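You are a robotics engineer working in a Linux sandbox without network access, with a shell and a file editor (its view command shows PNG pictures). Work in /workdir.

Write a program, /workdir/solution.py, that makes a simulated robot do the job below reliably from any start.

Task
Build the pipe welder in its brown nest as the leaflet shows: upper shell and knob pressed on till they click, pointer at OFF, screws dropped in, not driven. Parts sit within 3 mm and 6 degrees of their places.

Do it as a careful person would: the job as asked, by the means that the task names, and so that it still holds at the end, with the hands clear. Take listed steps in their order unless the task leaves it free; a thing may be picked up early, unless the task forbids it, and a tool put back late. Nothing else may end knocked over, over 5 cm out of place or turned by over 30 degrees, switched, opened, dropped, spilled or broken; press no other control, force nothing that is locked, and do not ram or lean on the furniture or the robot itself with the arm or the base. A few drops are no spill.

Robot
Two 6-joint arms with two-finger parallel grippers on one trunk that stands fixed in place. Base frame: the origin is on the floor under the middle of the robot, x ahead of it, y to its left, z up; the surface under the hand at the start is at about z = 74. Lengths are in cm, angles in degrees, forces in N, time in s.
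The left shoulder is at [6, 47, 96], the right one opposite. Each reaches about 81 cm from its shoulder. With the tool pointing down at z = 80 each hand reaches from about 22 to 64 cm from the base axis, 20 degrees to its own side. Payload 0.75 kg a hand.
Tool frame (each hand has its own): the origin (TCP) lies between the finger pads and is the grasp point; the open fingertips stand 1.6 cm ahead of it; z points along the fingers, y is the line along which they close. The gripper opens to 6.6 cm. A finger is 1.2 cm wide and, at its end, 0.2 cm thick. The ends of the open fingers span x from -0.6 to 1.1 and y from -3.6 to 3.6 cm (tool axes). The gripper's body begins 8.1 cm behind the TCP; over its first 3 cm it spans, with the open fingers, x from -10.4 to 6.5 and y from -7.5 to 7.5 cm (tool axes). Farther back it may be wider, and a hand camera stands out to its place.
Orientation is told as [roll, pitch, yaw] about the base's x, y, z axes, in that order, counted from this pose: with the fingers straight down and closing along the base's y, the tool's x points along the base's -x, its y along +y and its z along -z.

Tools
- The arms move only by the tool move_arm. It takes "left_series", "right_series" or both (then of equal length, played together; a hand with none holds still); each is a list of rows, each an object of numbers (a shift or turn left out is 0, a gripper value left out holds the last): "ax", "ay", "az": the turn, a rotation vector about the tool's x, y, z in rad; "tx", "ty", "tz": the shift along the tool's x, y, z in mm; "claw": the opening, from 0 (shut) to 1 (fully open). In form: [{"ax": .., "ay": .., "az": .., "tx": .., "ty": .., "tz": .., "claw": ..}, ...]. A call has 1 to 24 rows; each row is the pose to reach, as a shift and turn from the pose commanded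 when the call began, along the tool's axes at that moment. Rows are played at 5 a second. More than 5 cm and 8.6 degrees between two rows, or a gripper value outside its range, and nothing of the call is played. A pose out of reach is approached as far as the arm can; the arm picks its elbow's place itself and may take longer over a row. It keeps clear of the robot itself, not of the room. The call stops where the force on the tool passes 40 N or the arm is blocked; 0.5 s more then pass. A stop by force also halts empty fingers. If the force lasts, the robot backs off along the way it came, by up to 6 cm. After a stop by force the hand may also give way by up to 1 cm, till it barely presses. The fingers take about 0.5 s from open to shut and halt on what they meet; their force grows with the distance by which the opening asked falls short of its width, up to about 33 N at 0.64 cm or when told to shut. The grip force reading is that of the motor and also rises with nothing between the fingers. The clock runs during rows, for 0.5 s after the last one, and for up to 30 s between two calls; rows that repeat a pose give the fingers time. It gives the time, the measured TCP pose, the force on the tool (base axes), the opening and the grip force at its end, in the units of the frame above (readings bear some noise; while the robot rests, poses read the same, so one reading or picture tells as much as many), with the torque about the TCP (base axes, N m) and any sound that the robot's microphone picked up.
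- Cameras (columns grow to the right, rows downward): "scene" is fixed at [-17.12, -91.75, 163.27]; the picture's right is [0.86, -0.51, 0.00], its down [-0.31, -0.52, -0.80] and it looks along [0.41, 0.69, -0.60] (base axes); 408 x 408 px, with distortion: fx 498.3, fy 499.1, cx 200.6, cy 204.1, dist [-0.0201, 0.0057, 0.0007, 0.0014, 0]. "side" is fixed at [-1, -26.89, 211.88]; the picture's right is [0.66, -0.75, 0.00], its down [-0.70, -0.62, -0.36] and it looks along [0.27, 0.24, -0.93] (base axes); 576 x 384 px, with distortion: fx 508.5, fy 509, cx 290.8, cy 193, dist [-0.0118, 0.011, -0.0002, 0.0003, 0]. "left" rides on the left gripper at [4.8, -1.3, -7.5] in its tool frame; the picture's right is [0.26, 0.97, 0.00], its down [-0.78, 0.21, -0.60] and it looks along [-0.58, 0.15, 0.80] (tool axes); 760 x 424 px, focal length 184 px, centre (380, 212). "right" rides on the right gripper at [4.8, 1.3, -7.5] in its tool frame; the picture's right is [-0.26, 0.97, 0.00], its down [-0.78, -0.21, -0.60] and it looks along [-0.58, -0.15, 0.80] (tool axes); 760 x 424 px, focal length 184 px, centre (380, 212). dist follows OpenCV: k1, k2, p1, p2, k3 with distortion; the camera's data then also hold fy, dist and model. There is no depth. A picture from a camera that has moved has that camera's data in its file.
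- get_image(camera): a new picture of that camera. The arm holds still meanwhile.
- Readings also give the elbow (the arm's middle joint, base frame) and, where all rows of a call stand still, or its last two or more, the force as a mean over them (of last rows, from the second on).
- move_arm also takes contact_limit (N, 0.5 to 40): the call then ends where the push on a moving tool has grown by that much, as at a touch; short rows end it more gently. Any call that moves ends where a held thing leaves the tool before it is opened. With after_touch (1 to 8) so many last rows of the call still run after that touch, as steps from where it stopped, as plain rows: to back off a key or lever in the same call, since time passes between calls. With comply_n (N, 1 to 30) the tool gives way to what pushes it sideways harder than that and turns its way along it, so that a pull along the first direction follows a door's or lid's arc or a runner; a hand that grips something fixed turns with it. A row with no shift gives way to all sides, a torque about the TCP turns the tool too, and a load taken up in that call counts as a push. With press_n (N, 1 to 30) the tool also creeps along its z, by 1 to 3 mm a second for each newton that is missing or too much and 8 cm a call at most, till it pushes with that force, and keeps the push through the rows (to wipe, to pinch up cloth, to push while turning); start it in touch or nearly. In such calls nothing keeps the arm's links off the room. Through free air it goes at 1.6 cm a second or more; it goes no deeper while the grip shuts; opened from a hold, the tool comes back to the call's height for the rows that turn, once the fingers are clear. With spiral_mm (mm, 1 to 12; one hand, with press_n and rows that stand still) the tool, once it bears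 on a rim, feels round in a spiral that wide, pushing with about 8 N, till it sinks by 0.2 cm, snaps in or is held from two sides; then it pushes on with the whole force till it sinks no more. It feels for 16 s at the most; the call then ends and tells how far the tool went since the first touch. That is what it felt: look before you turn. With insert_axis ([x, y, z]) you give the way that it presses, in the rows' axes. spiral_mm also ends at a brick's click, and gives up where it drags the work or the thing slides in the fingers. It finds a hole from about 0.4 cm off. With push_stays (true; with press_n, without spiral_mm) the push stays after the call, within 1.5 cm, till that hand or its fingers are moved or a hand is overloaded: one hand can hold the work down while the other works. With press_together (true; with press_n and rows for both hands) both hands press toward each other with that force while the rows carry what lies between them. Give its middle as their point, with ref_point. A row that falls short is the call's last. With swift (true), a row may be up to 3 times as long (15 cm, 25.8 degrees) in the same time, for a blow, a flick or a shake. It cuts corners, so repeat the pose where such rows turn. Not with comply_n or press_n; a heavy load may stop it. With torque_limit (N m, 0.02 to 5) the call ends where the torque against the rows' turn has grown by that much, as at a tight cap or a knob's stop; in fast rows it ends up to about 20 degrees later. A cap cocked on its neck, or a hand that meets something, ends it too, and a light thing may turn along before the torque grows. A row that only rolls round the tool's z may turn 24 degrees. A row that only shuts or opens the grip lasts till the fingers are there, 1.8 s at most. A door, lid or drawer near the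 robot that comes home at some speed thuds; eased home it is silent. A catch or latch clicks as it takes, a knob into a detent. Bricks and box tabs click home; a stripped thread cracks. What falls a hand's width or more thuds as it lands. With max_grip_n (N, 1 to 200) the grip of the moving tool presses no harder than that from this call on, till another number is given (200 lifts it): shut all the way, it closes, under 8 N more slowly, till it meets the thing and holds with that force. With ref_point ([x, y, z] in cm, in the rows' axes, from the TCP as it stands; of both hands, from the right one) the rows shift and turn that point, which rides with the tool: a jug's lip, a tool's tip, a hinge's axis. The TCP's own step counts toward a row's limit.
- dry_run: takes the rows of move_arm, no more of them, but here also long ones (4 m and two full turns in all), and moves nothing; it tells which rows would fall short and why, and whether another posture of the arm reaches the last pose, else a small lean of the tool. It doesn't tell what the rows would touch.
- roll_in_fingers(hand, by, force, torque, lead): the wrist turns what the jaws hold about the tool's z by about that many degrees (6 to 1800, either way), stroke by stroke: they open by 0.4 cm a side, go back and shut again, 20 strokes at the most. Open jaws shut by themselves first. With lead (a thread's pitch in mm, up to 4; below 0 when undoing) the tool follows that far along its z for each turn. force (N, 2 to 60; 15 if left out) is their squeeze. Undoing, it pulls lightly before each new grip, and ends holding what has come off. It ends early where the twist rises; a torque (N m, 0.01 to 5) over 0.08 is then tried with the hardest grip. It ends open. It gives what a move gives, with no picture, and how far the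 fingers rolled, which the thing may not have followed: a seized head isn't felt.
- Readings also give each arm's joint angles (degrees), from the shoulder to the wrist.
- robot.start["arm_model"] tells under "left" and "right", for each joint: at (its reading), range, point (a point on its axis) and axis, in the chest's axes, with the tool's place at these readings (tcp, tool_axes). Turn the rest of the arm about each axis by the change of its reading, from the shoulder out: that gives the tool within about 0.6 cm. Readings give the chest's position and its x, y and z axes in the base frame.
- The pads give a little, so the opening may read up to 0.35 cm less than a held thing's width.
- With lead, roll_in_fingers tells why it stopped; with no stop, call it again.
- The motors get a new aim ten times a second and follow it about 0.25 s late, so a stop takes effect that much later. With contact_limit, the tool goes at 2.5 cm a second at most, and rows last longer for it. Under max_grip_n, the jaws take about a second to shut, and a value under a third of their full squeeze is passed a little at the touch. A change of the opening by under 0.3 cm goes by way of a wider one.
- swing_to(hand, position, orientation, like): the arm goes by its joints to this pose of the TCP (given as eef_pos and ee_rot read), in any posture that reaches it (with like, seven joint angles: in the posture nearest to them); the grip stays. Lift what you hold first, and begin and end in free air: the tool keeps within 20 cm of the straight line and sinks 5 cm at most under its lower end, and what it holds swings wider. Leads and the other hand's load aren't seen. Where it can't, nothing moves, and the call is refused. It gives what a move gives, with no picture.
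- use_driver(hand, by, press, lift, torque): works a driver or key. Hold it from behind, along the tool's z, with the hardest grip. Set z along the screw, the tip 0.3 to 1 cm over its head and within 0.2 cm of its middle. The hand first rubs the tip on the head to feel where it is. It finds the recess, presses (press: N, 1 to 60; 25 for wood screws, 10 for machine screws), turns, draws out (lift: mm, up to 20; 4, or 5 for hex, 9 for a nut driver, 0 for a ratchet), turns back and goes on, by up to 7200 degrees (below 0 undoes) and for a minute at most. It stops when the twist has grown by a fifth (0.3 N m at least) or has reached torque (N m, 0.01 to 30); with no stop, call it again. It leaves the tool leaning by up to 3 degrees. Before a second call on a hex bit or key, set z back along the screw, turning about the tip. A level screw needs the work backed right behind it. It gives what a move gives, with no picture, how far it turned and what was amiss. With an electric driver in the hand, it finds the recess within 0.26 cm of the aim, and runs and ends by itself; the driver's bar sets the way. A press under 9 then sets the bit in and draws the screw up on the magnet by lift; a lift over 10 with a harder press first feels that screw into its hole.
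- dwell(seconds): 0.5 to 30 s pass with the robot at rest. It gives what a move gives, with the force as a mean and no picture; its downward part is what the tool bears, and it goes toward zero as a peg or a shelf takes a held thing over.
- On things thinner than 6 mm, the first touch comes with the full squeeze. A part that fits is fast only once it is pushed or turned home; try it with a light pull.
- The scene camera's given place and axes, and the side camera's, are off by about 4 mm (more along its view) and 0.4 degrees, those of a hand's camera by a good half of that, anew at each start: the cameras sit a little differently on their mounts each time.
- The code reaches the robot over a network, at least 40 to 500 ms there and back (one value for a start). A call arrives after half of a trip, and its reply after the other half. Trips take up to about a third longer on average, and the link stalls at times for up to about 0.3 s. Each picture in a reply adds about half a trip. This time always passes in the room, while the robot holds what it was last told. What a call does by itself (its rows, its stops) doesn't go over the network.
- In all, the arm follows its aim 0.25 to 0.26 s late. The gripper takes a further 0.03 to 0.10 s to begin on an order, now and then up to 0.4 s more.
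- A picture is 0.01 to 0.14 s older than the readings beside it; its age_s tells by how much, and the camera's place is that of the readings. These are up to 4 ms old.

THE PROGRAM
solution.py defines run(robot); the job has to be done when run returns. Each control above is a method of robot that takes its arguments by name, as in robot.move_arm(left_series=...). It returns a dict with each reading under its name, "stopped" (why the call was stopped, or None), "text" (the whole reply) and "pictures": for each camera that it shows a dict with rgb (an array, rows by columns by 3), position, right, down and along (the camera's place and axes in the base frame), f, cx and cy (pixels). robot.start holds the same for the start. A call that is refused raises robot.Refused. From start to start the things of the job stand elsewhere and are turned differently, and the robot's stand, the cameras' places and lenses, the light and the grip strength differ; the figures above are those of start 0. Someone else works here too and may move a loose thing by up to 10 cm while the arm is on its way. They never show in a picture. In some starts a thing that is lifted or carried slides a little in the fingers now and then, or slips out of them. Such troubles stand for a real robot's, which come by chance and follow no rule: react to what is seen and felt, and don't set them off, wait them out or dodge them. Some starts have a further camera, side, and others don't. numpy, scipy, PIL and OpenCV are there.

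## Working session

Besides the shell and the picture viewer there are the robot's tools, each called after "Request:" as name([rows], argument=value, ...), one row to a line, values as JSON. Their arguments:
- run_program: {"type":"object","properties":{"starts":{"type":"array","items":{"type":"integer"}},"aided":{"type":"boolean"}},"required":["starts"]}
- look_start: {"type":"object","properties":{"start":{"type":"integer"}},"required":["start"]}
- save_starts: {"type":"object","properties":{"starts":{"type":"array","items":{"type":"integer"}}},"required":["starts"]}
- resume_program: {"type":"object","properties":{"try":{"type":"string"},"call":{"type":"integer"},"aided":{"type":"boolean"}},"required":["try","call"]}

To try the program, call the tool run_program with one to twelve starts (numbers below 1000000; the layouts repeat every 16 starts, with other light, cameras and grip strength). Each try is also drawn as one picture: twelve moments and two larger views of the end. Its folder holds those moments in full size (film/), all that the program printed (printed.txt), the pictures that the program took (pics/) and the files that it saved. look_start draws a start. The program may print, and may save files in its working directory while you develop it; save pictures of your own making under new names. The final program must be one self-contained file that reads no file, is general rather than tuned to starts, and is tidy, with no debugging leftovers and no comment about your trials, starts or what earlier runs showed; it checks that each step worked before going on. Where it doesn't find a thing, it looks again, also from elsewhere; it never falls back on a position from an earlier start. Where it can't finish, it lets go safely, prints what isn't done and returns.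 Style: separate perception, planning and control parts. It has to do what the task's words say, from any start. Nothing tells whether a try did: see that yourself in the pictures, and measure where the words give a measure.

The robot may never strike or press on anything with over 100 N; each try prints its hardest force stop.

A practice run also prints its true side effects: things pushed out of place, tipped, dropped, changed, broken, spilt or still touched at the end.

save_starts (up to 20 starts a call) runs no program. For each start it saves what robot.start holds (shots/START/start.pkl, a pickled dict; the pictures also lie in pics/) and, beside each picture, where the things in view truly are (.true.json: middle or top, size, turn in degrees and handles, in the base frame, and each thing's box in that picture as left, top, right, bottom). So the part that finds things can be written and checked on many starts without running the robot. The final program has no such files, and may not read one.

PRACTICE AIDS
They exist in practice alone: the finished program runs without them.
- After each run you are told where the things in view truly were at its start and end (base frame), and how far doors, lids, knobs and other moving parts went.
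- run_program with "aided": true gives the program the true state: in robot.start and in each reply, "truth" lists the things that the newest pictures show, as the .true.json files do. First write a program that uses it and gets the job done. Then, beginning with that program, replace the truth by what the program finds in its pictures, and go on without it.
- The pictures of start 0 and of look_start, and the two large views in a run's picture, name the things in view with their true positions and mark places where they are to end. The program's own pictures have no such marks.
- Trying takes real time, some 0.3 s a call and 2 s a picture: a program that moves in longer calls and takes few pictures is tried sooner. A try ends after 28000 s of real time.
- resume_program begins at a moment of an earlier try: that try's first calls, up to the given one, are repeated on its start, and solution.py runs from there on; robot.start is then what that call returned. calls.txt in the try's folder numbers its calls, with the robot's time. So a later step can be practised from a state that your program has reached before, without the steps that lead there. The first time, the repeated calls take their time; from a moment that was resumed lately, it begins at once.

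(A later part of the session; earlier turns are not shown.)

```bash
cd /workdir; d=$(ls -d runs/020*); echo $d; grep -vE " look | mount " $d/log.txt | cut -d' ' -f1,3- | cut -c1-190 | head -120
```

```text
runs/020_start8
836 PLAN heater unit left 0 -24 True 
846 rest heater unit 0.27 567 [-0.0 0.1 0.1|0.1 -0.6 -0.1] #1
854 grip heater unit [0.09 -0.07 0.03] 5.45 32.90 
856 held heater unit 0.26 677 [0.6 -0.1 1.3|-0.1 0.9 -0.1] #2
866 held heater unit 0.50 713 [1.3 0.0 -1.8|-0.6 6.4 0.1] #3
866 shell 0.55 290 [0.1 0.3 0.1|-0.0 0.0 0.0] #4
874 TRY heater unit IN (1.0 1.4 6.9 F1) land (0.1 0.5 -2.5 F0) 
874 held heater unit 0.45 740 [1.1 -0.1 1.9|0.3 4.9 0.2] #5
874 in (1.5 0.5 -4.1 F0) 5.99 
876 held heater unit 0.41 718 [-0.6 0.2 -2.9|0.3 -5.3 -0.5] #6
876 shell 0.53 331 [-0.6 0.6 0.1|-0.0 0.0 0.5] #7
884 TRY heater unit IN (-1.6 1.1 8.2 F-0) land (-4.0 -0.1 -4.1 F1) 
884 held heater unit 0.44 740 [0.9 -0.1 2.7|0.2 4.7 -0.0] #8
884 in (-2.4 -0.1 -6.4 F1) 4.58 
885 held heater unit 0.43 742 [0.2 0.0 0.3|-0.0 0.7 -0.0] #9
885 shell 0.56 253 [-0.2 0.7 -0.0|-0.0 0.0 0.5] #10
894 TRY heater unit IN (-8.4 -5.5 20.8 F-0) land (-9.8 -5.9 -4.8 F1) 
894 held heater unit 0.39 740 [0.0 0.0 -0.0|0.0 0.0 0.0] #11
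894 in (-9.8 -5.9 -4.7 F1) 1.98 
895 down (-9.4 -6.3 -12.6 F10) 
895 RESULT heater unit True 
900 rest heater unit 0.11 533 [-0.4 0.0 0.0|-0.1 -0.0 0.3] #12
900 TRUTH heater unit [-0.94 -0.55 0.08] yaw 1 tilt 0 [75.1, 78.6] 
900 PLAN upper shell right 0 0 True 
909 rest upper shell 0.47 355 [0.6 -0.7 -0.2|0.2 0.3 0.6] #13
913 grip upper shell [-0.02 -0.00 0.08] 3.50 33.10 
915 held upper shell 0.58 313 [0.1 -0.1 0.2|-0.1 -0.2 -0.1] #14
919 held upper shell 0.64 313 [0.0 0.0 -0.4|-0.0 0.1 0.2] #15
919 shell 0.36 43 [-0.3 0.4 -0.0|-0.0 0.0 0.6] #16
923 TRY upper shell IN (-0.5 0.2 0.8 F1) land (-1.3 1.0 -1.6 F1) (-1.2 1.1 -3.1 F1) 
923 held upper shell 0.67 311 [-0.0 -0.0 -0.1|0.2 -0.1 0.0] #17
923 in (-1.1 1.2 -3.0 F1) 0.31 
924 down (-2.1 3.4 -5.7 F8) 
926 held upper shell 0.63 311 [0.3 -0.1 -0.0|0.2 1.4 -0.4] #18
926 shell 0.48 56 [-0.3 0.2 -0.1|-0.0 0.0 0.7] #19
934 TRY upper shell IN (1.3 0.7 1.6 F1) land (0.6 0.2 -2.2 F2) (0.2 0.5 -3.4 F3) 
934 held upper shell 0.68 310 [-0.0 -0.1 -0.0|0.3 0.1 0.2] #20
934 in (0.2 0.6 -3.5 F3) 0.65 
935 down (0.2 1.1 -7.1 F8) 
937 held upper shell 0.65 311 [0.4 -0.0 -0.2|-0.0 2.5 -0.1] #21
937 shell 0.29 41 [-0.3 0.3 -0.1|-0.0 0.0 0.7] #22
945 TRY upper shell IN (-0.6 0.6 1.8 F2) land (-0.3 0.3 -0.9 F2) (-0.1 -0.1 -3.4 F3) 
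945 held upper shell 0.70 310 [-0.0 -0.2 0.0|0.3 0.1 0.1] #23
945 in (-0.1 0.1 -3.4 F3) 0.46 
946 down (-1.1 1.1 -7.1 F8) 
948 held upper shell 0.61 308 [0.3 -0.0 -0.3|-0.0 2.6 -0.1] #24
948 shell 0.20 41 [-0.3 0.2 -0.1|-0.0 0.0 0.7] #25
952 TRY upper shell IN (-0.5 0.5 2.8 F2) land (-0.5 0.0 -2.2 F2) (-0.2 -0.3 -3.5 F4) 
952 held upper shell 0.67 310 [0.1 -0.1 0.0|0.0 0.3 0.1] #26
952 in (-0.1 -0.2 -3.5 F4) 0.68 
954 down (-1.3 1.1 -7.2 F9) 
955 held upper shell 0.60 311 [0.2 -0.0 -0.4|-0.0 2.4 -0.1] #27
955 shell 0.32 56 [-0.3 0.2 -0.1|-0.0 0.0 0.7] #28
967 TRY upper shell IN (0.1 -0.8 2.0 F5) land (-1.0 -0.0 -0.1 F6) sweep (-0.0 -0.3 -1.3 F8) raster (-1.8 -0.4 -2.8 F4) 
967 held upper shell 0.65 312 [-0.2 0.1 -0.4|-0.5 -2.1 -0.0] #29
967 in (-2.0 -0.4 -2.4 F4) 2.50 
969 down (-2.7 0.2 -7.0 F10) 
971 held upper shell 0.57 315 [0.4 -0.0 -0.5|-0.1 4.5 0.0] #30
971 shell 0.38 70 [-0.1 0.2 -0.1|-0.0 0.0 0.6] #31
976 TRY upper shell IN (0.4 0.4 1.8 F2) land (0.3 -0.5 -3.2 F2) 
976 held upper shell 0.61 315 [0.1 0.0 -0.0|-0.1 0.4 0.1] #32
976 in (0.4 -0.5 -3.2 F2) 0.49 
978 down (-0.6 0.7 -6.6 F7) 
979 held upper shell 0.59 312 [0.1 -0.0 -0.4|0.0 2.2 -0.0] #33
979 shell 0.28 59 [-0.0 0.2 -0.1|-0.0 -0.0 0.6] #34
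982 TRY upper shell IN (-0.6 0.5 1.7 F2) land (-0.3 -0.1 -2.7 F2) 
982 held upper shell 0.61 314 [0.1 -0.0 -0.0|0.0 0.2 0.0] #35
982 in (-0.1 -0.1 -2.7 F2) 0.65 
984 down (-0.8 0.6 -7.1 F7) 
986 held upper shell 0.60 315 [0.2 -0.0 -0.4|-0.0 2.7 -0.0] #36
986 shell 0.33 80 [-0.1 0.2 -0.1|-0.0 0.0 0.6] #37
996 TRY upper shell IN (0.0 -0.2 1.8 F5) land (-0.6 0.3 -0.8 F6) sweep (-0.1 0.4 -1.3 F5) raster (-0.5 0.2 -4.8 F2) 
996 held upper shell 0.65 313 [-0.2 0.1 -0.2|-0.5 -3.0 -0.0] #38
996 in (-0.6 0.1 -4.6 F2) 3.00 
997 down (-1.1 1.0 -7.6 F5) 
998 down (-1.3 1.2 -10.1 F7) 
998 RESULT upper shell True 
1002 rest upper shell 0.58 371 [0.8 0.1 -0.1|0.9 0.0 0.3] #39
1002 TRUTH upper shell [0.01 -0.01 0.11] yaw 0 tilt 0 [77.0, 78.9] 
1009 press [0.12 0.15 -0.25] [1.00 0.20 2.00]  
1010 press [0.14 0.17 -0.40] [1.00 0.30 2.60]  
1011 SOUND heard: snap ['stopped', 'text', 'clock', 'chest position', 'chest axes', 'heard', 'truth', 'pictures'] 
1011 press [0.16 0.19 -0.51] [-1.20 -0.30 8.20] heard: snap 
1012 press [0.17 0.20 -0.52] [-1.30 -1.40 13.70]  
1013 press [0.19 0.21 -0.54] [-2.50 -3.00 19.30]  
1015 press [0.19 0.22 -0.55] [-4.80 -4.20 21.90]  
1016 press [0.21 0.22 -0.55] [-6.00 -6.30 25.30]  
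1017 press [0.21 0.23 -0.56] [-7.80 -7.10 30.80]  
1020 rest upper shell 0.56 346 [0.7 -0.3 -0.4|-0.1 0.1 0.0] #40
1020 TRUTH upper shell [-0.09 -0.01 0.01] yaw 0 tilt 0 [76.9, 78.8] 
1020 PLAN pointer knob right 0 0 True 
1024 rest pointer knob 0.24 180 [-0.4 0.0 -0.0|0.0 0.0 -0.3] #41
1030 grip pointer knob [-0.06 0.05 0.04] 0.48 32.80 
1032 held pointer knob 0.38 106 [-0.5 -0.1 -0.2|0.1 0.0 -0.0] #42
1037 held pointer knob 0.43 100 [-0.1 -0.0 -0.0|0.0 0.1 0.0] #43
1037 shell 0.44 107 [0.2 -0.4 -0.1|-0.0 -0.0 0.8] #44
1044 TRY pointer knob IN (-0.1 0.7 1.7 F2) land (-0.0 -0.2 -1.8 F2) (0.4 -0.5 -4.0 F1) 
1044 held pointer knob 0.37 101 [-0.0 -0.0 0.0|0.0 0.3 -0.0] #45
1044 in (0.4 -0.4 -4.0 F1) 0.34 
1046 down (-0.3 -0.2 -5.1 F4) 
1046 SOUND heard: snap ['stopped', 'text', 'clock', 'chest position', 'chest axes', 'heard', 'truth', 'pictures'] 
1046 down (-0.5 -0.3 -6.0 F8) 
1046 RESULT pointer knob True 
1050 rest pointer knob 0.34 191 [0.1 -0.1 -0.1|-0.0 0.0 -0.1] #46
1056 press [-0.24 0.07 -0.37] [0.60 -0.40 2.40]  
1057 press [-0.28 0.07 -0.58] [-1.40 -0.40 5.00]  
1059 press [-0.25 0.15 -0.59] [-0.70 0.10 13.20]  
1060 press [-0.20 0.23 -0.58] [-1.70 0.40 16.50]  
1061 press [-0.19 0.28 -0.60] [-3.30 -3.20 19.10]  
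1062 press [-0.16 0.32 -0.60] [-5.70 -5.30 23.40]  
1063 press [-0.14 0.34 -0.62] [-6.20 -5.70 27.60]  
1065 SOUND heard: pop ['stopped', 'text', 'clock', 'chest position', 'chest axes', 'heard', 'truth', 'pictures'] 
1065 press [-0.09 0.54 -0.62] [-6.30 -5.60 34.90] heard: pop 
1067 rest pointer knob 0.43 188 [0.5 1.1 -0.0|-0.0 0.0 0.0] #47
1067 TRUTH pointer knob [-0.17 0.02 0.02] yaw -1 tilt 0 [78.9, 80.5] 
1067 PLAN screw 1 right 0 8 True 
1071 rest screw 1 0.47 34 [0.0 0.1 0.0|-0.1 0.0 0.0] #48
1076 grip screw 1 [-0.03 0.03 0.01] 0.44 33.40 
1078 STOPPED stopped in row 7 (right hand): the held thing left the tool; the commanded pose is now the measured one 
1078 held screw 1 0.81 10 [-0.0 0.0 0.0|-0.0 0.0 0.0] #49
```

```bash
cd /workdir; ls; wc -l src/*.py dev/*.py; cat solution.py
```

```text
dev
pics
runs
shots
solution.py
src
start0
v
   209 src/a_geometry.py
   225 src/b_shapes.py
   255 src/c_vision.py
    64 src/d_scene.py
   129 src/e_kinematics.py
    57 src/f_eye.py
   189 src/g_arm.py
   189 src/h_plan.py
   230 src/i_work.py
     9 dev/an1.py
    19 dev/an2.py
    26 dev/an3.py
     8 dev/an4.py
    84 dev/base.py
    16 dev/crops.py
    40 dev/f_big.py
    33 dev/f_finger.py
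    21 dev/f_fric.py
    34 dev/f_joint.py
    33 dev/f_kin.py
    32 dev/f_kin2.py
    28 dev/f_kin3.py
    34 dev/f_lower.py
    54 dev/f_small.py
    30 dev/f_station.py
    17 dev/f_station2.py
    27 dev/f_station3.py
     9 dev/fits.py
    56 dev/fitter.py
   165 dev/lib.py
    49 dev/mosaic.py
     5 dev/o1.py
    21 dev/o2.py
    13 dev/s2.py
    16 dev/scanposes.py
    21 dev/sheet.py
     4 dev/t1.py
     9 dev/t2.py
    14 dev/t_plan.py
  2474 total
import sys; sys.path.insert(0,'/workdir/dev')
from lib import *
def run(robot):
    s,R,w=dev_start(robot); sc=w.scene; names=list(KINDS)
    for n in names[:11]: sc.places[n]=sc.seat(n); sc.seated.append(n)
    for n in names[11:]:
        k=KINDS[n]
        for t in range(3):
            m=Planner(sc,w.arms,n).next_move()
            if m is None: break
            a=m.arm; note('PLAN',n,a.side,m.grasp.rank,m.grasp.lean,m.to_seat)
            L=w.pick(n,m)
            if L is None or m.to_seat: break
            w.set_down(L)
        if m is None or L is None: note('LOST',n); continue
        ok=w.insert(L); note('RESULT',n,ok)
        w.let_go(L,LETTING_GO if m.grasp.width>.7 and k.radius<4 else .7)
        sc.places[n]=m.goal; sc.seated.append(n); a.set_gap(min(6.6,m.grasp.width+2))
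        v=w.look(a); f=w.find_resting(n,v,.15); dev_truth(R,w,n)
        if n in('upper shell','pointer knob'):
            P=apply(sc.seat(n),[-3.3,1.8,2.4] if n=='upper shell' else [0,0,2.2]); a=w.arms[1]; w.use(a)
            w.press(a,pose(P)@turn('z',30)@DOWN@pose(-TIP),28); a.set_gap(4); v=w.look(a); f=w.find_resting(n,v,.15); dev_truth(R,w,n)
    a.travel(PARKED[a.side],cruise=CRUISE)
```

```bash
cd /workdir; cat src/a_geometry.py src/b_shapes.py
```

```text
"""Assembles the pipe welder in its nest, following the leaflet's thirteen steps.

Lengths are in cm and angles in degrees. Poses are 4 x 4 matrices. The file has five parts:
geometry, the shapes of the things, perception, arm control, and planning with the job itself.
"""
import itertools

import cv2
import numpy as np
from scipy.spatial.transform import Rotation

cv2.setNumThreads(1)

# ======================================================================================
# Geometry
# ======================================================================================

UP = np.array([0.0, 0.0, 1.0])


def pose(position=(0, 0, 0), rotation=None):
    matrix = np.eye(4)
    matrix[:3, 3] = position
    if rotation is not None:
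        matrix[:3, :3] = rotation
    return matrix


def spin(vector):
    """The rotation matrix of a rotation vector in radians."""
    return cv2.Rodrigues(np.asarray(vector, float))[0]


def spin_vector(rotation):
    """The rotation vector, in radians, of a rotation matrix."""
    return Rotation.from_matrix(rotation[:3, :3]).as_rotvec()


def turn(axis, degrees):
    """The pose that turns about the axis 'x', 'y' or 'z', or about a given direction."""
    direction = np.eye(3)["xyz".index(axis)] if isinstance(axis, str) else unit(axis)
    return pose(rotation=spin(direction * np.radians(degrees)))


def flat_pose(x, y, z, yaw=0.0):
    return pose((x, y, z)) @ turn("z", yaw)


def inverse(matrix):
    rotation = matrix[:3, :3].T
    return pose(-rotation @ matrix[:3, 3], rotation)


def apply(matrix, points):
    return np.asarray(points, float) @ matrix[:3, :3].T + matrix[:3, 3]


def unit(vectors):
    vectors = np.asarray(vectors, float)
    return vectors / np.maximum(np.linalg.norm(vectors, axis=-1, keepdims=True), 1e-12)


def length(vector):
    return float(np.linalg.norm(vector))


def nearest_rotation(matrix):
    left, _, right = np.linalg.svd(matrix)
    return left @ right


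def angle_between(first, second):
    """The angle of the turn from one pose to another."""
    cosine = (np.trace(first[:3, :3].T @ second[:3, :3]) - 1) / 2
    return float(np.degrees(np.arccos(np.clip(cosine, -1, 1))))


def yaw_of(matrix):
    return float(np.degrees(np.arctan2(matrix[1, 0] - matrix[0, 1], matrix[0, 0] + matrix[1, 1])))


def lean_of(matrix):
    """The angle between a pose's z axis and the vertical."""
    return float(np.degrees(np.arccos(np.clip(matrix[2, 2], -1, 1))))


def wrap(degrees, period=360.0):
    return (degrees + period / 2) % period - period / 2


def nudged(matrix, step):
    """A pose shifted by step[:3] and turned about its own origin by step[3:] (outer axes)."""
    return pose(matrix[:3, 3] + step[:3], spin(step[3:]) @ matrix[:3, :3])


def difference(first, second):
    """The step that nudges the first pose into the second."""
    return np.r_[second[:3, 3] - first[:3, 3], spin_vector(second[:3, :3] @ first[:3, :3].T)]


def shifted(matrix, shift):
    return pose(matrix[:3, 3] + shift, matrix[:3, :3])


def blend(first, second, share):
    return nudged(first, difference(first, second) * share)


def circle(x, y, radius, count=16):
    angles = np.arange(count) * 2 * np.pi / count
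    return np.c_[x + radius * np.cos(angles), y + radius * np.sin(angles)]


def rectangle(x0, x1, y0, y1, corner=0.0):
    if not corner:
        return np.array([[x0, y0], [x1, y0], [x1, y1], [x0, y1]], float)
    centres = rectangle(x0 + corner, x1 - corner, y0 + corner, y1 - corner)
    angles = np.radians(180 + 90 * np.arange(4)[:, None] + np.linspace(0, 90, 4))
    return (centres[:, None] + corner * np.stack([np.cos(angles), np.sin(angles)], -1)).reshape(-1, 2)


def cross2(a, b):
    return a[..., 0] * b[..., 1] - a[..., 1] * b[..., 0]


def inset(outline, distance):
    """A counter-clockwise outline moved inward by a distance."""
    ahead = unit(np.roll(outline, -1, 0) - outline)[:, ::-1] * [-1, 1]
    behind = np.roll(ahead, 1, 0)
    return outline + distance * (ahead + behind) / (1 + np.sum(ahead * behind, 1))[:, None]


def convex_pieces(outline):
    """Splits a counter-clockwise outline into triangles and convex quadrilaterals (as indices)."""
    left = list(range(len(outline)))
    pieces = []
    while len(left) > 2:
        for size, first in itertools.product((4, 3), range(len(left))):
            ear = [left[(first + k) % len(left)] for k in range(min(size, len(left)))]
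            corners = outline[ear]
            sides = np.roll(corners, -1, 0) - corners
            others = outline[[k for k in left if k not in ear]]
            if (cross2(sides, np.roll(sides, -1, 0)) > -1e-9).all() and \
                    not (cross2(sides, others[:, None] - corners) > -1e-9).all(1).any():
                break
        pieces.append(ear + ear[-1:] * (4 - len(ear)))
        left = [k for k in left if k not in ear[1:-1]]
    return pieces


class Solid:
    """Coloured flat faces, and the lines on them that may show as edges in a picture."""

    def __init__(self, faces, colours, lines):
        self.faces = np.asarray(faces, float).reshape(-1, 4, 3)
        self.colours = np.broadcast_to(np.asarray(colours, float), (len(self.faces), 3))
        self.lines = np.asarray(lines, float).reshape(-1, 2, 3)
        self.normals = unit(np.cross(self.faces[:, 2] - self.faces[:, 0], self.faces[:, 3] - self.faces[:, 1]))

    def __add__(self, other):
        return join([self, other])

    def moved(self, matrix):
        return Solid(apply(matrix, self.faces), self.colours, apply(matrix, self.lines))

    def at(self, x=0.0, y=0.0, z=0.0):
        return self.moved(pose((x, y, z)))

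    def corners(self):
        return self.faces.reshape(-1, 3)


def join(solids):
    return Solid(np.concatenate([s.faces for s in solids]), np.concatenate([s.colours for s in solids]),
                 np.concatenate([s.lines for s in solids]))


def loft(layers, colour, caps=True):
    """The solid through a stack of (outline, height) layers, listed from its foot up its outside."""
    rings = np.array([np.c_[outline, np.broadcast_to(z, len(outline))] for outline, z in layers])
    ahead = np.roll(rings, -1, 1)
    faces = [np.stack([rings[:-1], ahead[:-1], ahead[1:], rings[1:]], 2).reshape(-1, 4, 3)]
    lines = [np.stack([rings, ahead], 2).reshape(-1, 2, 3), np.stack([rings[:-1], rings[1:]], 2).reshape(-1, 2, 3)]
    if caps:
        pieces = np.array(convex_pieces(rings[-1, :, :2]))
        faces += [rings[-1][pieces], rings[0][pieces[:, ::-1]]]
    return Solid(np.concatenate(faces), colour, np.concatenate(lines))


def prism(outline, z0, z1, colour):
    return loft([(outline, z0), (outline, z1)], colour)


def block(x0, x1, y0, y1, z0, z1, colour, corner=0.0):
    return prism(rectangle(x0, x1, y0, y1, corner), z0, z1, colour)


def lathe(profile, colour, count=16):
    """The round solid with a profile of (radius, height) points."""
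    return loft([(circle(0, 0, radius, count), z) for radius, z in profile], colour)


def fence(outer, inner, z0, z1, colour):
    return loft([(outer, z0), (outer, z1), (inner, z1), (inner, z0)], colour, caps=False)


def decal(outline, z, colour):
    ring = np.c_[outline, np.full(len(outline), z + 0.004)]
    return Solid(ring[np.array(convex_pieces(outline))], colour, np.stack([ring, np.roll(ring, -1, 0)], 1))
# ======================================================================================
# Shapes: the fingers, the work station and the parts
# ======================================================================================

BLACK, DARK, WHITE, GREY = (35, 35, 37), (52, 50, 52), (235, 235, 232), (185, 186, 184)
BROWN, BENCH, STEEL = (165, 102, 72), (135, 168, 142), (200, 200, 200)
YELLOW, RED, GREEN = (235, 195, 35), (195, 35, 45), (35, 150, 70)
ORANGE, BLUE, BRASS = (220, 110, 30), (45, 90, 170), (190, 155, 65)

TIP_Z = 1.6
TIP_X = 0.35
FINGER_SIDE = np.array([
    (-0.13, 1.585, 0.2), (-2.66, -5.35, 2.3), (-2.6, -7.05, 2.73), (1.87, -7.05, 2.73), (1.92, -5.92, 2.69),
    (2.384, -5.675, 2.69), (2.663, -5.291, 2.69), (2.73, -4.82, 2.69), (2.567, -4.374, 2.69), (2.15, -3.93, 2.6),
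    (1.86, -3.53, 2.48), (0.84, 1.605, 0.2)])


def fingers(gap):
    """Both fingers in the tool's frame. They taper, so that their tips stand closest together."""
    side, outer = FINGER_SIDE[:, :2], gap / 2 + FINGER_SIDE[:, 2]
    inner = gap / 2 + 0.102 * (TIP_Z - side[:, 1])
    pair = loft([(side, -outer), (side, -inner)], BLACK) + loft([(side, inner), (side, outer)], BLACK)
    return pair.moved(turn("x", 90))


BENCH_Z = 74.0
NEST = (-17.5, 17.5, -7.5, 7.5, 1.0)
RACK = (-10.5, 10.5, 11.7, 15.32, 0.4)
TRAY = (21.0, 40.0, 0.5, 17.52, 0.6)
REST = (-40.0, -21.0, 0.5, 7.52, 0.6)
PINS = [(3.41, 5.97), (9.81, 4.95), (11.01, 0.51), (5.98, -3.2), (0.76, -3.2), (3.5, -5.92)]


def plate(bounds, colour, screw_colour):
    x0, x1, y0, y1, top = bounds
    edge = rectangle(x0, x1, y0, y1)
    layers = [(0.14, 0), (0.042, 0.042), (0, 0.14), (0, top - 0.14), (0.042, top - 0.042), (0.14, top)]
    heads = [decal(circle(x, y, 0.4, 10), top + 0.05, screw_colour)
             for x in (x0 + 0.8, x1 - 0.8) for y in (y0 + 0.8, y1 - 0.8)]
    return join([loft([(inset(edge, depth), z) for depth, z in layers], colour)] + heads)


def station_shape():
    """The fixed plates. Their frame lies on the bench under the nest: x along it, y toward the rack."""
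    pin = lathe([(0.4, 1.0), (0.4, 1.78), (0.23, 2.11)], GREY, 10)
    holder = lathe([(0.6, 0.6), (0.6, 1.5)], (205, 205, 202), 12)
    return join([plate(NEST, BROWN, STEEL), plate(RACK, BROWN, STEEL), plate(REST, BROWN, STEEL),
                 plate(TRAY, (215, 215, 212), (130, 130, 130)),
                 decal(rectangle(-4.52, -0.98, 0.79, 4.83), 1.07, WHITE),
                 block(-12.5, -10.5, 1.61, 4.0, 1.0, 2.05, WHITE),
                 block(-8.25, 8.25, 12.82, 14.23, 0.4, 1.68, BROWN),
                 block(34.75, 35.25, 12.44, 15.96, 0.6, 1.36, (170, 170, 170))]
                + [pin.at(x, y) for x, y in PINS] + [holder.at(x, 3.5) for x in (23.6, 28.2)])


STATION = station_shape()
BENCH_TOP = decal(rectangle(-70, 43, -30, 50), -0.01, BENCH)
LEAFLET = block(-21, 21, 0, 29.7, -0.3, 0, WHITE).moved(turn("x", 63.5))
LEAFLET_ROOM = join([block(-21.7, 21.7, 0.48 * z - 0.7, 20, z, z + 1, WHITE) for z in range(28)])

SHELL_EDGE = np.array([(-7.04, 5.55), (-7.04, -4.62), (-6.64, -5.39), (-2.78, -5.51), (-2.65, -0.56), (-2.1, 0.45),
                       (-1.24, 0.98), (6.29, 0.97), (6.94, 1.25), (6.97, 3.66), (5.82, 4.42), (-1.8, 4.55),
                       (-2.64, 5.47)])
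NOTCHES = {0: (1, 4.11, 1.51), 8: (1, 1.69, 3.28), 10: (0, 4.15, 2.56)}
SCREW_HOLES = [(-4.73, 4.91), (-5.16, 0.17), (-6.23, -4.82), (-3.37, -4.95), (5.225, 3.45)]
FLOOR = 0.3


def shell_wall(layers, notch_z):
    """A shell's wall through (inset, height) layers; its notches reach from the rim to notch_z."""
    points, notched = [], []
    for number, (start, end) in enumerate(zip(SHELL_EDGE, np.roll(SHELL_EDGE, -1, 0))):
        points.append(start)
        notched.append([False])
        if number in NOTCHES:
            axis, *marks = NOTCHES[number]
            points += [start + (end - start) * (mark - start[axis]) / (end[axis] - start[axis]) for mark in marks]
            notched += [[False, True], [True, False]]
    repeats, cut = [len(marks) for marks in notched], np.concatenate(notched)
    return loft([(np.repeat(inset(np.array(points), depth), repeats, 0), np.where(cut & rim, notch_z, z))
                 for depth, z, rim in layers], YELLOW, caps=False)


def lower_shell_shape():
    top, hole = 1.89, (70, 45, 15)
    wall = shell_wall([(0.83, 0, False), (0.25, 0.25, False), (0, 0.83, False), (0, top, True), (0.24, top, True),
                       (0.24, 0.83, False), (0.42, 0.42, False), (0.83, FLOOR, False)], 1.2)
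    boss = lathe([(0.365, FLOOR), (0.365, 1.86)], YELLOW, 12) + decal(circle(0, 0, 0.085, 6), 1.86, hole)
    sockets = [join([lathe([(0.485, FLOOR), (0.485, 0.79)], YELLOW), decal(circle(0, 0, 0.485), 0.79, colour),
                     decal(circle(0, 0, 0.3, 12), 0.794, YELLOW), decal(circle(0, 0, 0.24, 12), 0.798, hole)]
                    ).at(-3.92, y) for y, colour in ((2.15, RED), (3.48, GREEN))]
    pockets = [fence(rectangle(*box), inset(rectangle(*box), 0.14), FLOOR, z, YELLOW) for box, z in (
        ((-6.13, -3.78, -3.95, -0.6), 1.09), ((-1.62, 0.34, 1.42, 3.98), 1.0), ((0.62, 1.78, 1.62, 3.78), 1.0))]
    ribs = [block(2.46, 4.24, 3.34, 3.64, FLOOR, 1.2, YELLOW), block(5.84, 6.14, 1.6, 3.39, FLOOR, 1.2, YELLOW)]
    post = prism(np.array([(-0.395, -1.84), (0.395, -1.84), (0.395, -1.1), (0.14, -1.1), (0.14, -1.63),
                           (-0.14, -1.63), (-0.14, -1.1), (-0.395, -1.1)]), FLOOR, 1.49, YELLOW)
    posts = [post.moved(flat_pose(-5.98, 2.81, 0, yaw)) for yaw in (0, 180)]
    return join([wall, decal(inset(SHELL_EDGE, 0.83), FLOOR - 0.004, YELLOW)] + sockets + pockets + ribs + posts
                + [boss.at(x, y) for x, y in SCREW_HOLES])


def upper_shell_shape():
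    top, radius, hole = 1.93, 0.79, (60, 35, 12)
    rounding = [(inset(SHELL_EDGE, radius * (1 - np.cos(angle))), top - radius * (1 - np.sin(angle)))
                for angle in np.radians([0, 30, 60, 90])]
    return join([shell_wall([(0, 0, True), (0, top - radius, False)], 0.62), loft(rounding, YELLOW, caps=False),
                 decal(inset(SHELL_EDGE, radius), top - 0.004, YELLOW),
                 decal(rectangle(-0.72, 3.86, 1.05, 2.63), top + 0.01, (70, 68, 70)),
                 decal(circle(-4.955, -2.78, 0.37, 12), top, hole)]
                + [decal(circle(*SCREW_HOLES[number], 0.185, 10), top, hole) for number in (1, 4)])


def heater_shape():
    half = [(1.6, 2.59), (-3.22, 2.59), (-8.0, 1.29), (-8.49, 0.69)]
    flange = prism(rectangle(-3.48, -0.05, -2.68, 2.68, 0.44), 6.48, 7.53, DARK).moved(turn("y", 90))
    return join([prism(np.array(half + [(x, -y) for x, y in half[::-1]]), 1.0, 2.56, STEEL), flange,
                 block(1.6, 6.48, -2.69, 2.69, 0, 3.48, (95, 130, 160)),
                 block(7.17, 7.84, -1.59, 1.59, 3.36, 3.51, STEEL),
                 block(7.53, 8.28, -1.2, 1.2, 1.1, 2.6, DARK), block(8.28, 8.53, -1.66, 1.66, 0.6, 2.99, DARK)]
                + [decal(circle(x, 0, 0.453, 12), 2.56, (70, 70, 65)) for x in (-7.31, -4.11, -0.72)]
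                + [decal(rectangle(x - 0.076, x + 0.076, -1.48, 1.48), 3.48, (50, 55, 60)) for x in (4.1, 5.1, 6.1)])


def thermostat_shape():
    return join([block(-0.99, 0.99, -1.48, 1.48, 0, 0.26, STEEL), block(-0.95, 0.95, -1.43, 0.25, 0.26, 1.45, STEEL),
                 lathe([(0.3, 1.45), (0.3, 4.03), (0.2, 4.2)], BRASS, 12).at(0, -0.49),
                 lathe([(0.51, 0.26), (0.51, 1.39)], WHITE, 12).at(0, 0.915)]
                + [block(-0.92, 0.92, 0.66, 1.17, z - 0.04, z, (200, 125, 75)) for z in (0.68, 1.08)])


def necked_shape(back):
    """The body, neck and flange that the rocker switch and the mains inlet share."""
    return join([block(0, 0.85, -0.94, 0.94, 0, 1.29, DARK), block(0.85, 1.25, -0.757, 0.757, 0, 1.29, DARK),
                 block(1.25, 1.48, -1.036, 1.036, 0, 1.5, DARK)]).at(back)


def inlet_shape():
    rings = [decal(circle(-0.7, y, radius, 12), 0.75 + 0.004 * layer, colour).moved(turn("y", 90))
             for y in (-0.404, 0.404)
             for layer, (radius, colour) in enumerate([(0.358, (130, 130, 130)), (0.248, DARK), (0.117, BRASS)])]
    return join([necked_shape(-0.73)] + rings)


def indicator_shape(colour):
    return lathe([(0.12, 0), (0.21, 0.17), (0.21, 0.55), (0.333, 0.55), (0.333, 0.73), (0.21, 0.73), (0.21, 2.72),
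                  (0.12, 2.89)], colour, 12)


SHAPES = {
    "lower shell": lower_shell_shape(),
    "red indicator": indicator_shape(RED),
    "green indicator": indicator_shape(GREEN),
    "lamp keeper": join([block(-0.6, 0.6, -1.3, 1.3, 0, 1.19, DARK, 0.21)]
                        + [decal(circle(0, y, 0.267, 12), 1.19, (12, 12, 12)) for y in (-0.67, 0.67)]),
    "mica shield": block(-0.094, 0.094, -1.58, 1.58, 0, 2.79, (185, 160, 100)),
    "dial thermostat": thermostat_shape(),
    "shaft bush": fence(circle(0, 0, 0.7, 20), circle(0, 0, 0.335, 20), 0, 1.19, ORANGE),
    "terminal block": join([block(-0.786, 0.786, -1.09, 1.09, 0, 1.98, WHITE)]
                           + [decal(circle(x, y, 0.234, 10), 1.98, BRASS) for x in (-0.4, 0.4) for y in (-0.55, 0.55)]),
    "blue capacitor": block(-0.38, 0.38, -0.88, 0.88, 0, 1.96, BLUE)
    + decal(rectangle(-0.2, 0.2, -0.61, 0.61), 1.96, (35, 52, 110)),
    "rocker switch": necked_shape(-0.9) + block(0.58, 0.92, -0.74, 0.74, 0.05, 1.24, (205, 55, 50)),
    "mains inlet": inlet_shape(),
    "heater unit": heater_shape(),
    "upper shell": upper_shell_shape(),
    "pointer knob": join([lathe([(1.3, 0), (1.3, 0.86), (1.22, 1.0)], DARK, 24),
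                          block(-1.125, 1.125, -0.282, 0.282, 1.0, 1.6, DARK),
                          decal(rectangle(0.22, 1.1, -0.108, 0.108), 1.6, WHITE)]),
    "screw": lathe([(0.15, 0), (0.15, 2.5), (0.275, 2.5), (0.275, 2.62), (0.17, 2.72)], STEEL, 10),
}


class Kind:
    """What the leaflet says of a part, and how it can be held.

    seat: its place in the lower shell's frame. entry: the height over the seat at which it begins to go in.
    turns: how many turns about its axis look alike. grips: the fingertips' middle, the direction in which
    they close (a yaw) and the width between them. home: its stand in the station's frame, if it has one.
    slant: how far a part without a chamfer is tipped, so that one edge goes in first.
    drop: how far over its seat it may be let go.
    """

    def __init__(self, shape, seat, entry, turns, grips, home=None, slant=0.0, drop=0.0):
        self.shape, self.seat, self.entry = SHAPES[shape], flat_pose(*seat), entry
        self.turns, self.grips, self.slant, self.drop = turns, grips, slant, drop
        self.home = None if home is None else flat_pose(*home)
        self.low, self.high = self.shape.corners().min(0), self.shape.corners().max(0)
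        self.middle = (self.low + self.high) / 2
        self.radius = length(self.high - self.low) / 2

    def alike(self):
        return [turn("z", 360 * k / self.turns) for k in range(self.turns)]


ROUND = 24
SHELL_IN_NEST = flat_pose(8.245, 0.0, 1.04)
STEM_GRIP = [((0, 0, 1.95), 0, 0.42)]
KINDS = {
    "lower shell": Kind("lower shell", (0, 0, 0), 0.9, 1,
                        [((-0.2, 2.74, 1.0), 90, 3.55), ((-4.86, -1.6, 1.0), 0, 4.37)]),
    "red indicator": Kind("red indicator", (-3.92, 2.15, 0), 0.79, ROUND, STEM_GRIP, (28.2, 3.5, 0.8), drop=0.2),
    "green indicator": Kind("green indicator", (-3.92, 3.48, 0), 0.79, ROUND, STEM_GRIP, (23.6, 3.5, 0.8), drop=0.2),
    "lamp keeper": Kind("lamp keeper", (-3.92, 2.815, 0.83), 2.0, 2, [((0, 0, 0.45), 0, 1.2)], drop=0.4),
    "mica shield": Kind("mica shield", (-5.98, 2.81, FLOOR), 1.12, 2, [((0, 0, 1.9), 0, 0.19)], (34.95, 14.2, 0.6),
                        slant=2.5, drop=0.1),
    "dial thermostat": Kind("dial thermostat", (-4.955, -2.275, FLOOR), 0.76, 1, [((0, -0.5, 0.95), 0, 1.9)],
                            slant=2.5),
    "shaft bush": Kind("shaft bush", (-4.955, -2.765, 1.8), 2.65, ROUND, [((0, 0, 0.45), 0, 1.4)], drop=1.2),
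    "terminal block": Kind("terminal block", (-0.64, 2.7, FLOOR), 0.65, 2,
                           [((0, 0, 1.05), 0, 1.58), ((0, 0, 1.5), 90, 2.18)], slant=3),
    "blue capacitor": Kind("blue capacitor", (1.2, 2.7, FLOOR), 0.67, 2,
                           [((0, 0, 1.3), 90, 1.76), ((0, 0, 1.45), 0, 0.76)], slant=4),
    "rocker switch": Kind("rocker switch", (3.42, 4.22, 1.2, 90), 0.66, 1,
                          [((-0.45, 0, 0.8), 90, 1.88), ((-0.15, 0, 0.8), 0, 1.82)]),
    "mains inlet": Kind("mains inlet", (6.5, 2.485, 1.2), 0.66, 1,
                        [((0.01, 0, 0.6), 0, 1.48), ((-0.3, 0, 0.8), 90, 1.88)]),
    "heater unit": Kind("heater unit", (-15.035, 2.81, 0.03), 1.26, 1, [((2.6, 0, 1.7), 90, 5.38)]),
    "upper shell": Kind("upper shell", (0, 0, 1.89), 1.0, 1,
                        [((-0.3, 2.74, 0.45), 90, 3.55), ((-4.86, -1.6, 0.45), 0, 4.37)]),
    "pointer knob": Kind("pointer knob", (-4.955, -2.775, 3.85), 0.65, 1, [((0, 0, 1.1), 90, 0.56)]
                         + [((0, 0, 0.35), yaw, 2.6) for yaw in (0, 45, 90, 135)]),
}
KINDS.update({"screw %d" % (number + 1): Kind("screw", hole + (1.86,), 1.96, ROUND, [((0, 0, 2.0), 0, 0.45)],
                                              (3.5 * (number - 2), 13.52, 0.4), drop=0.5)
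              for number, hole in enumerate(SCREW_HOLES)})
```

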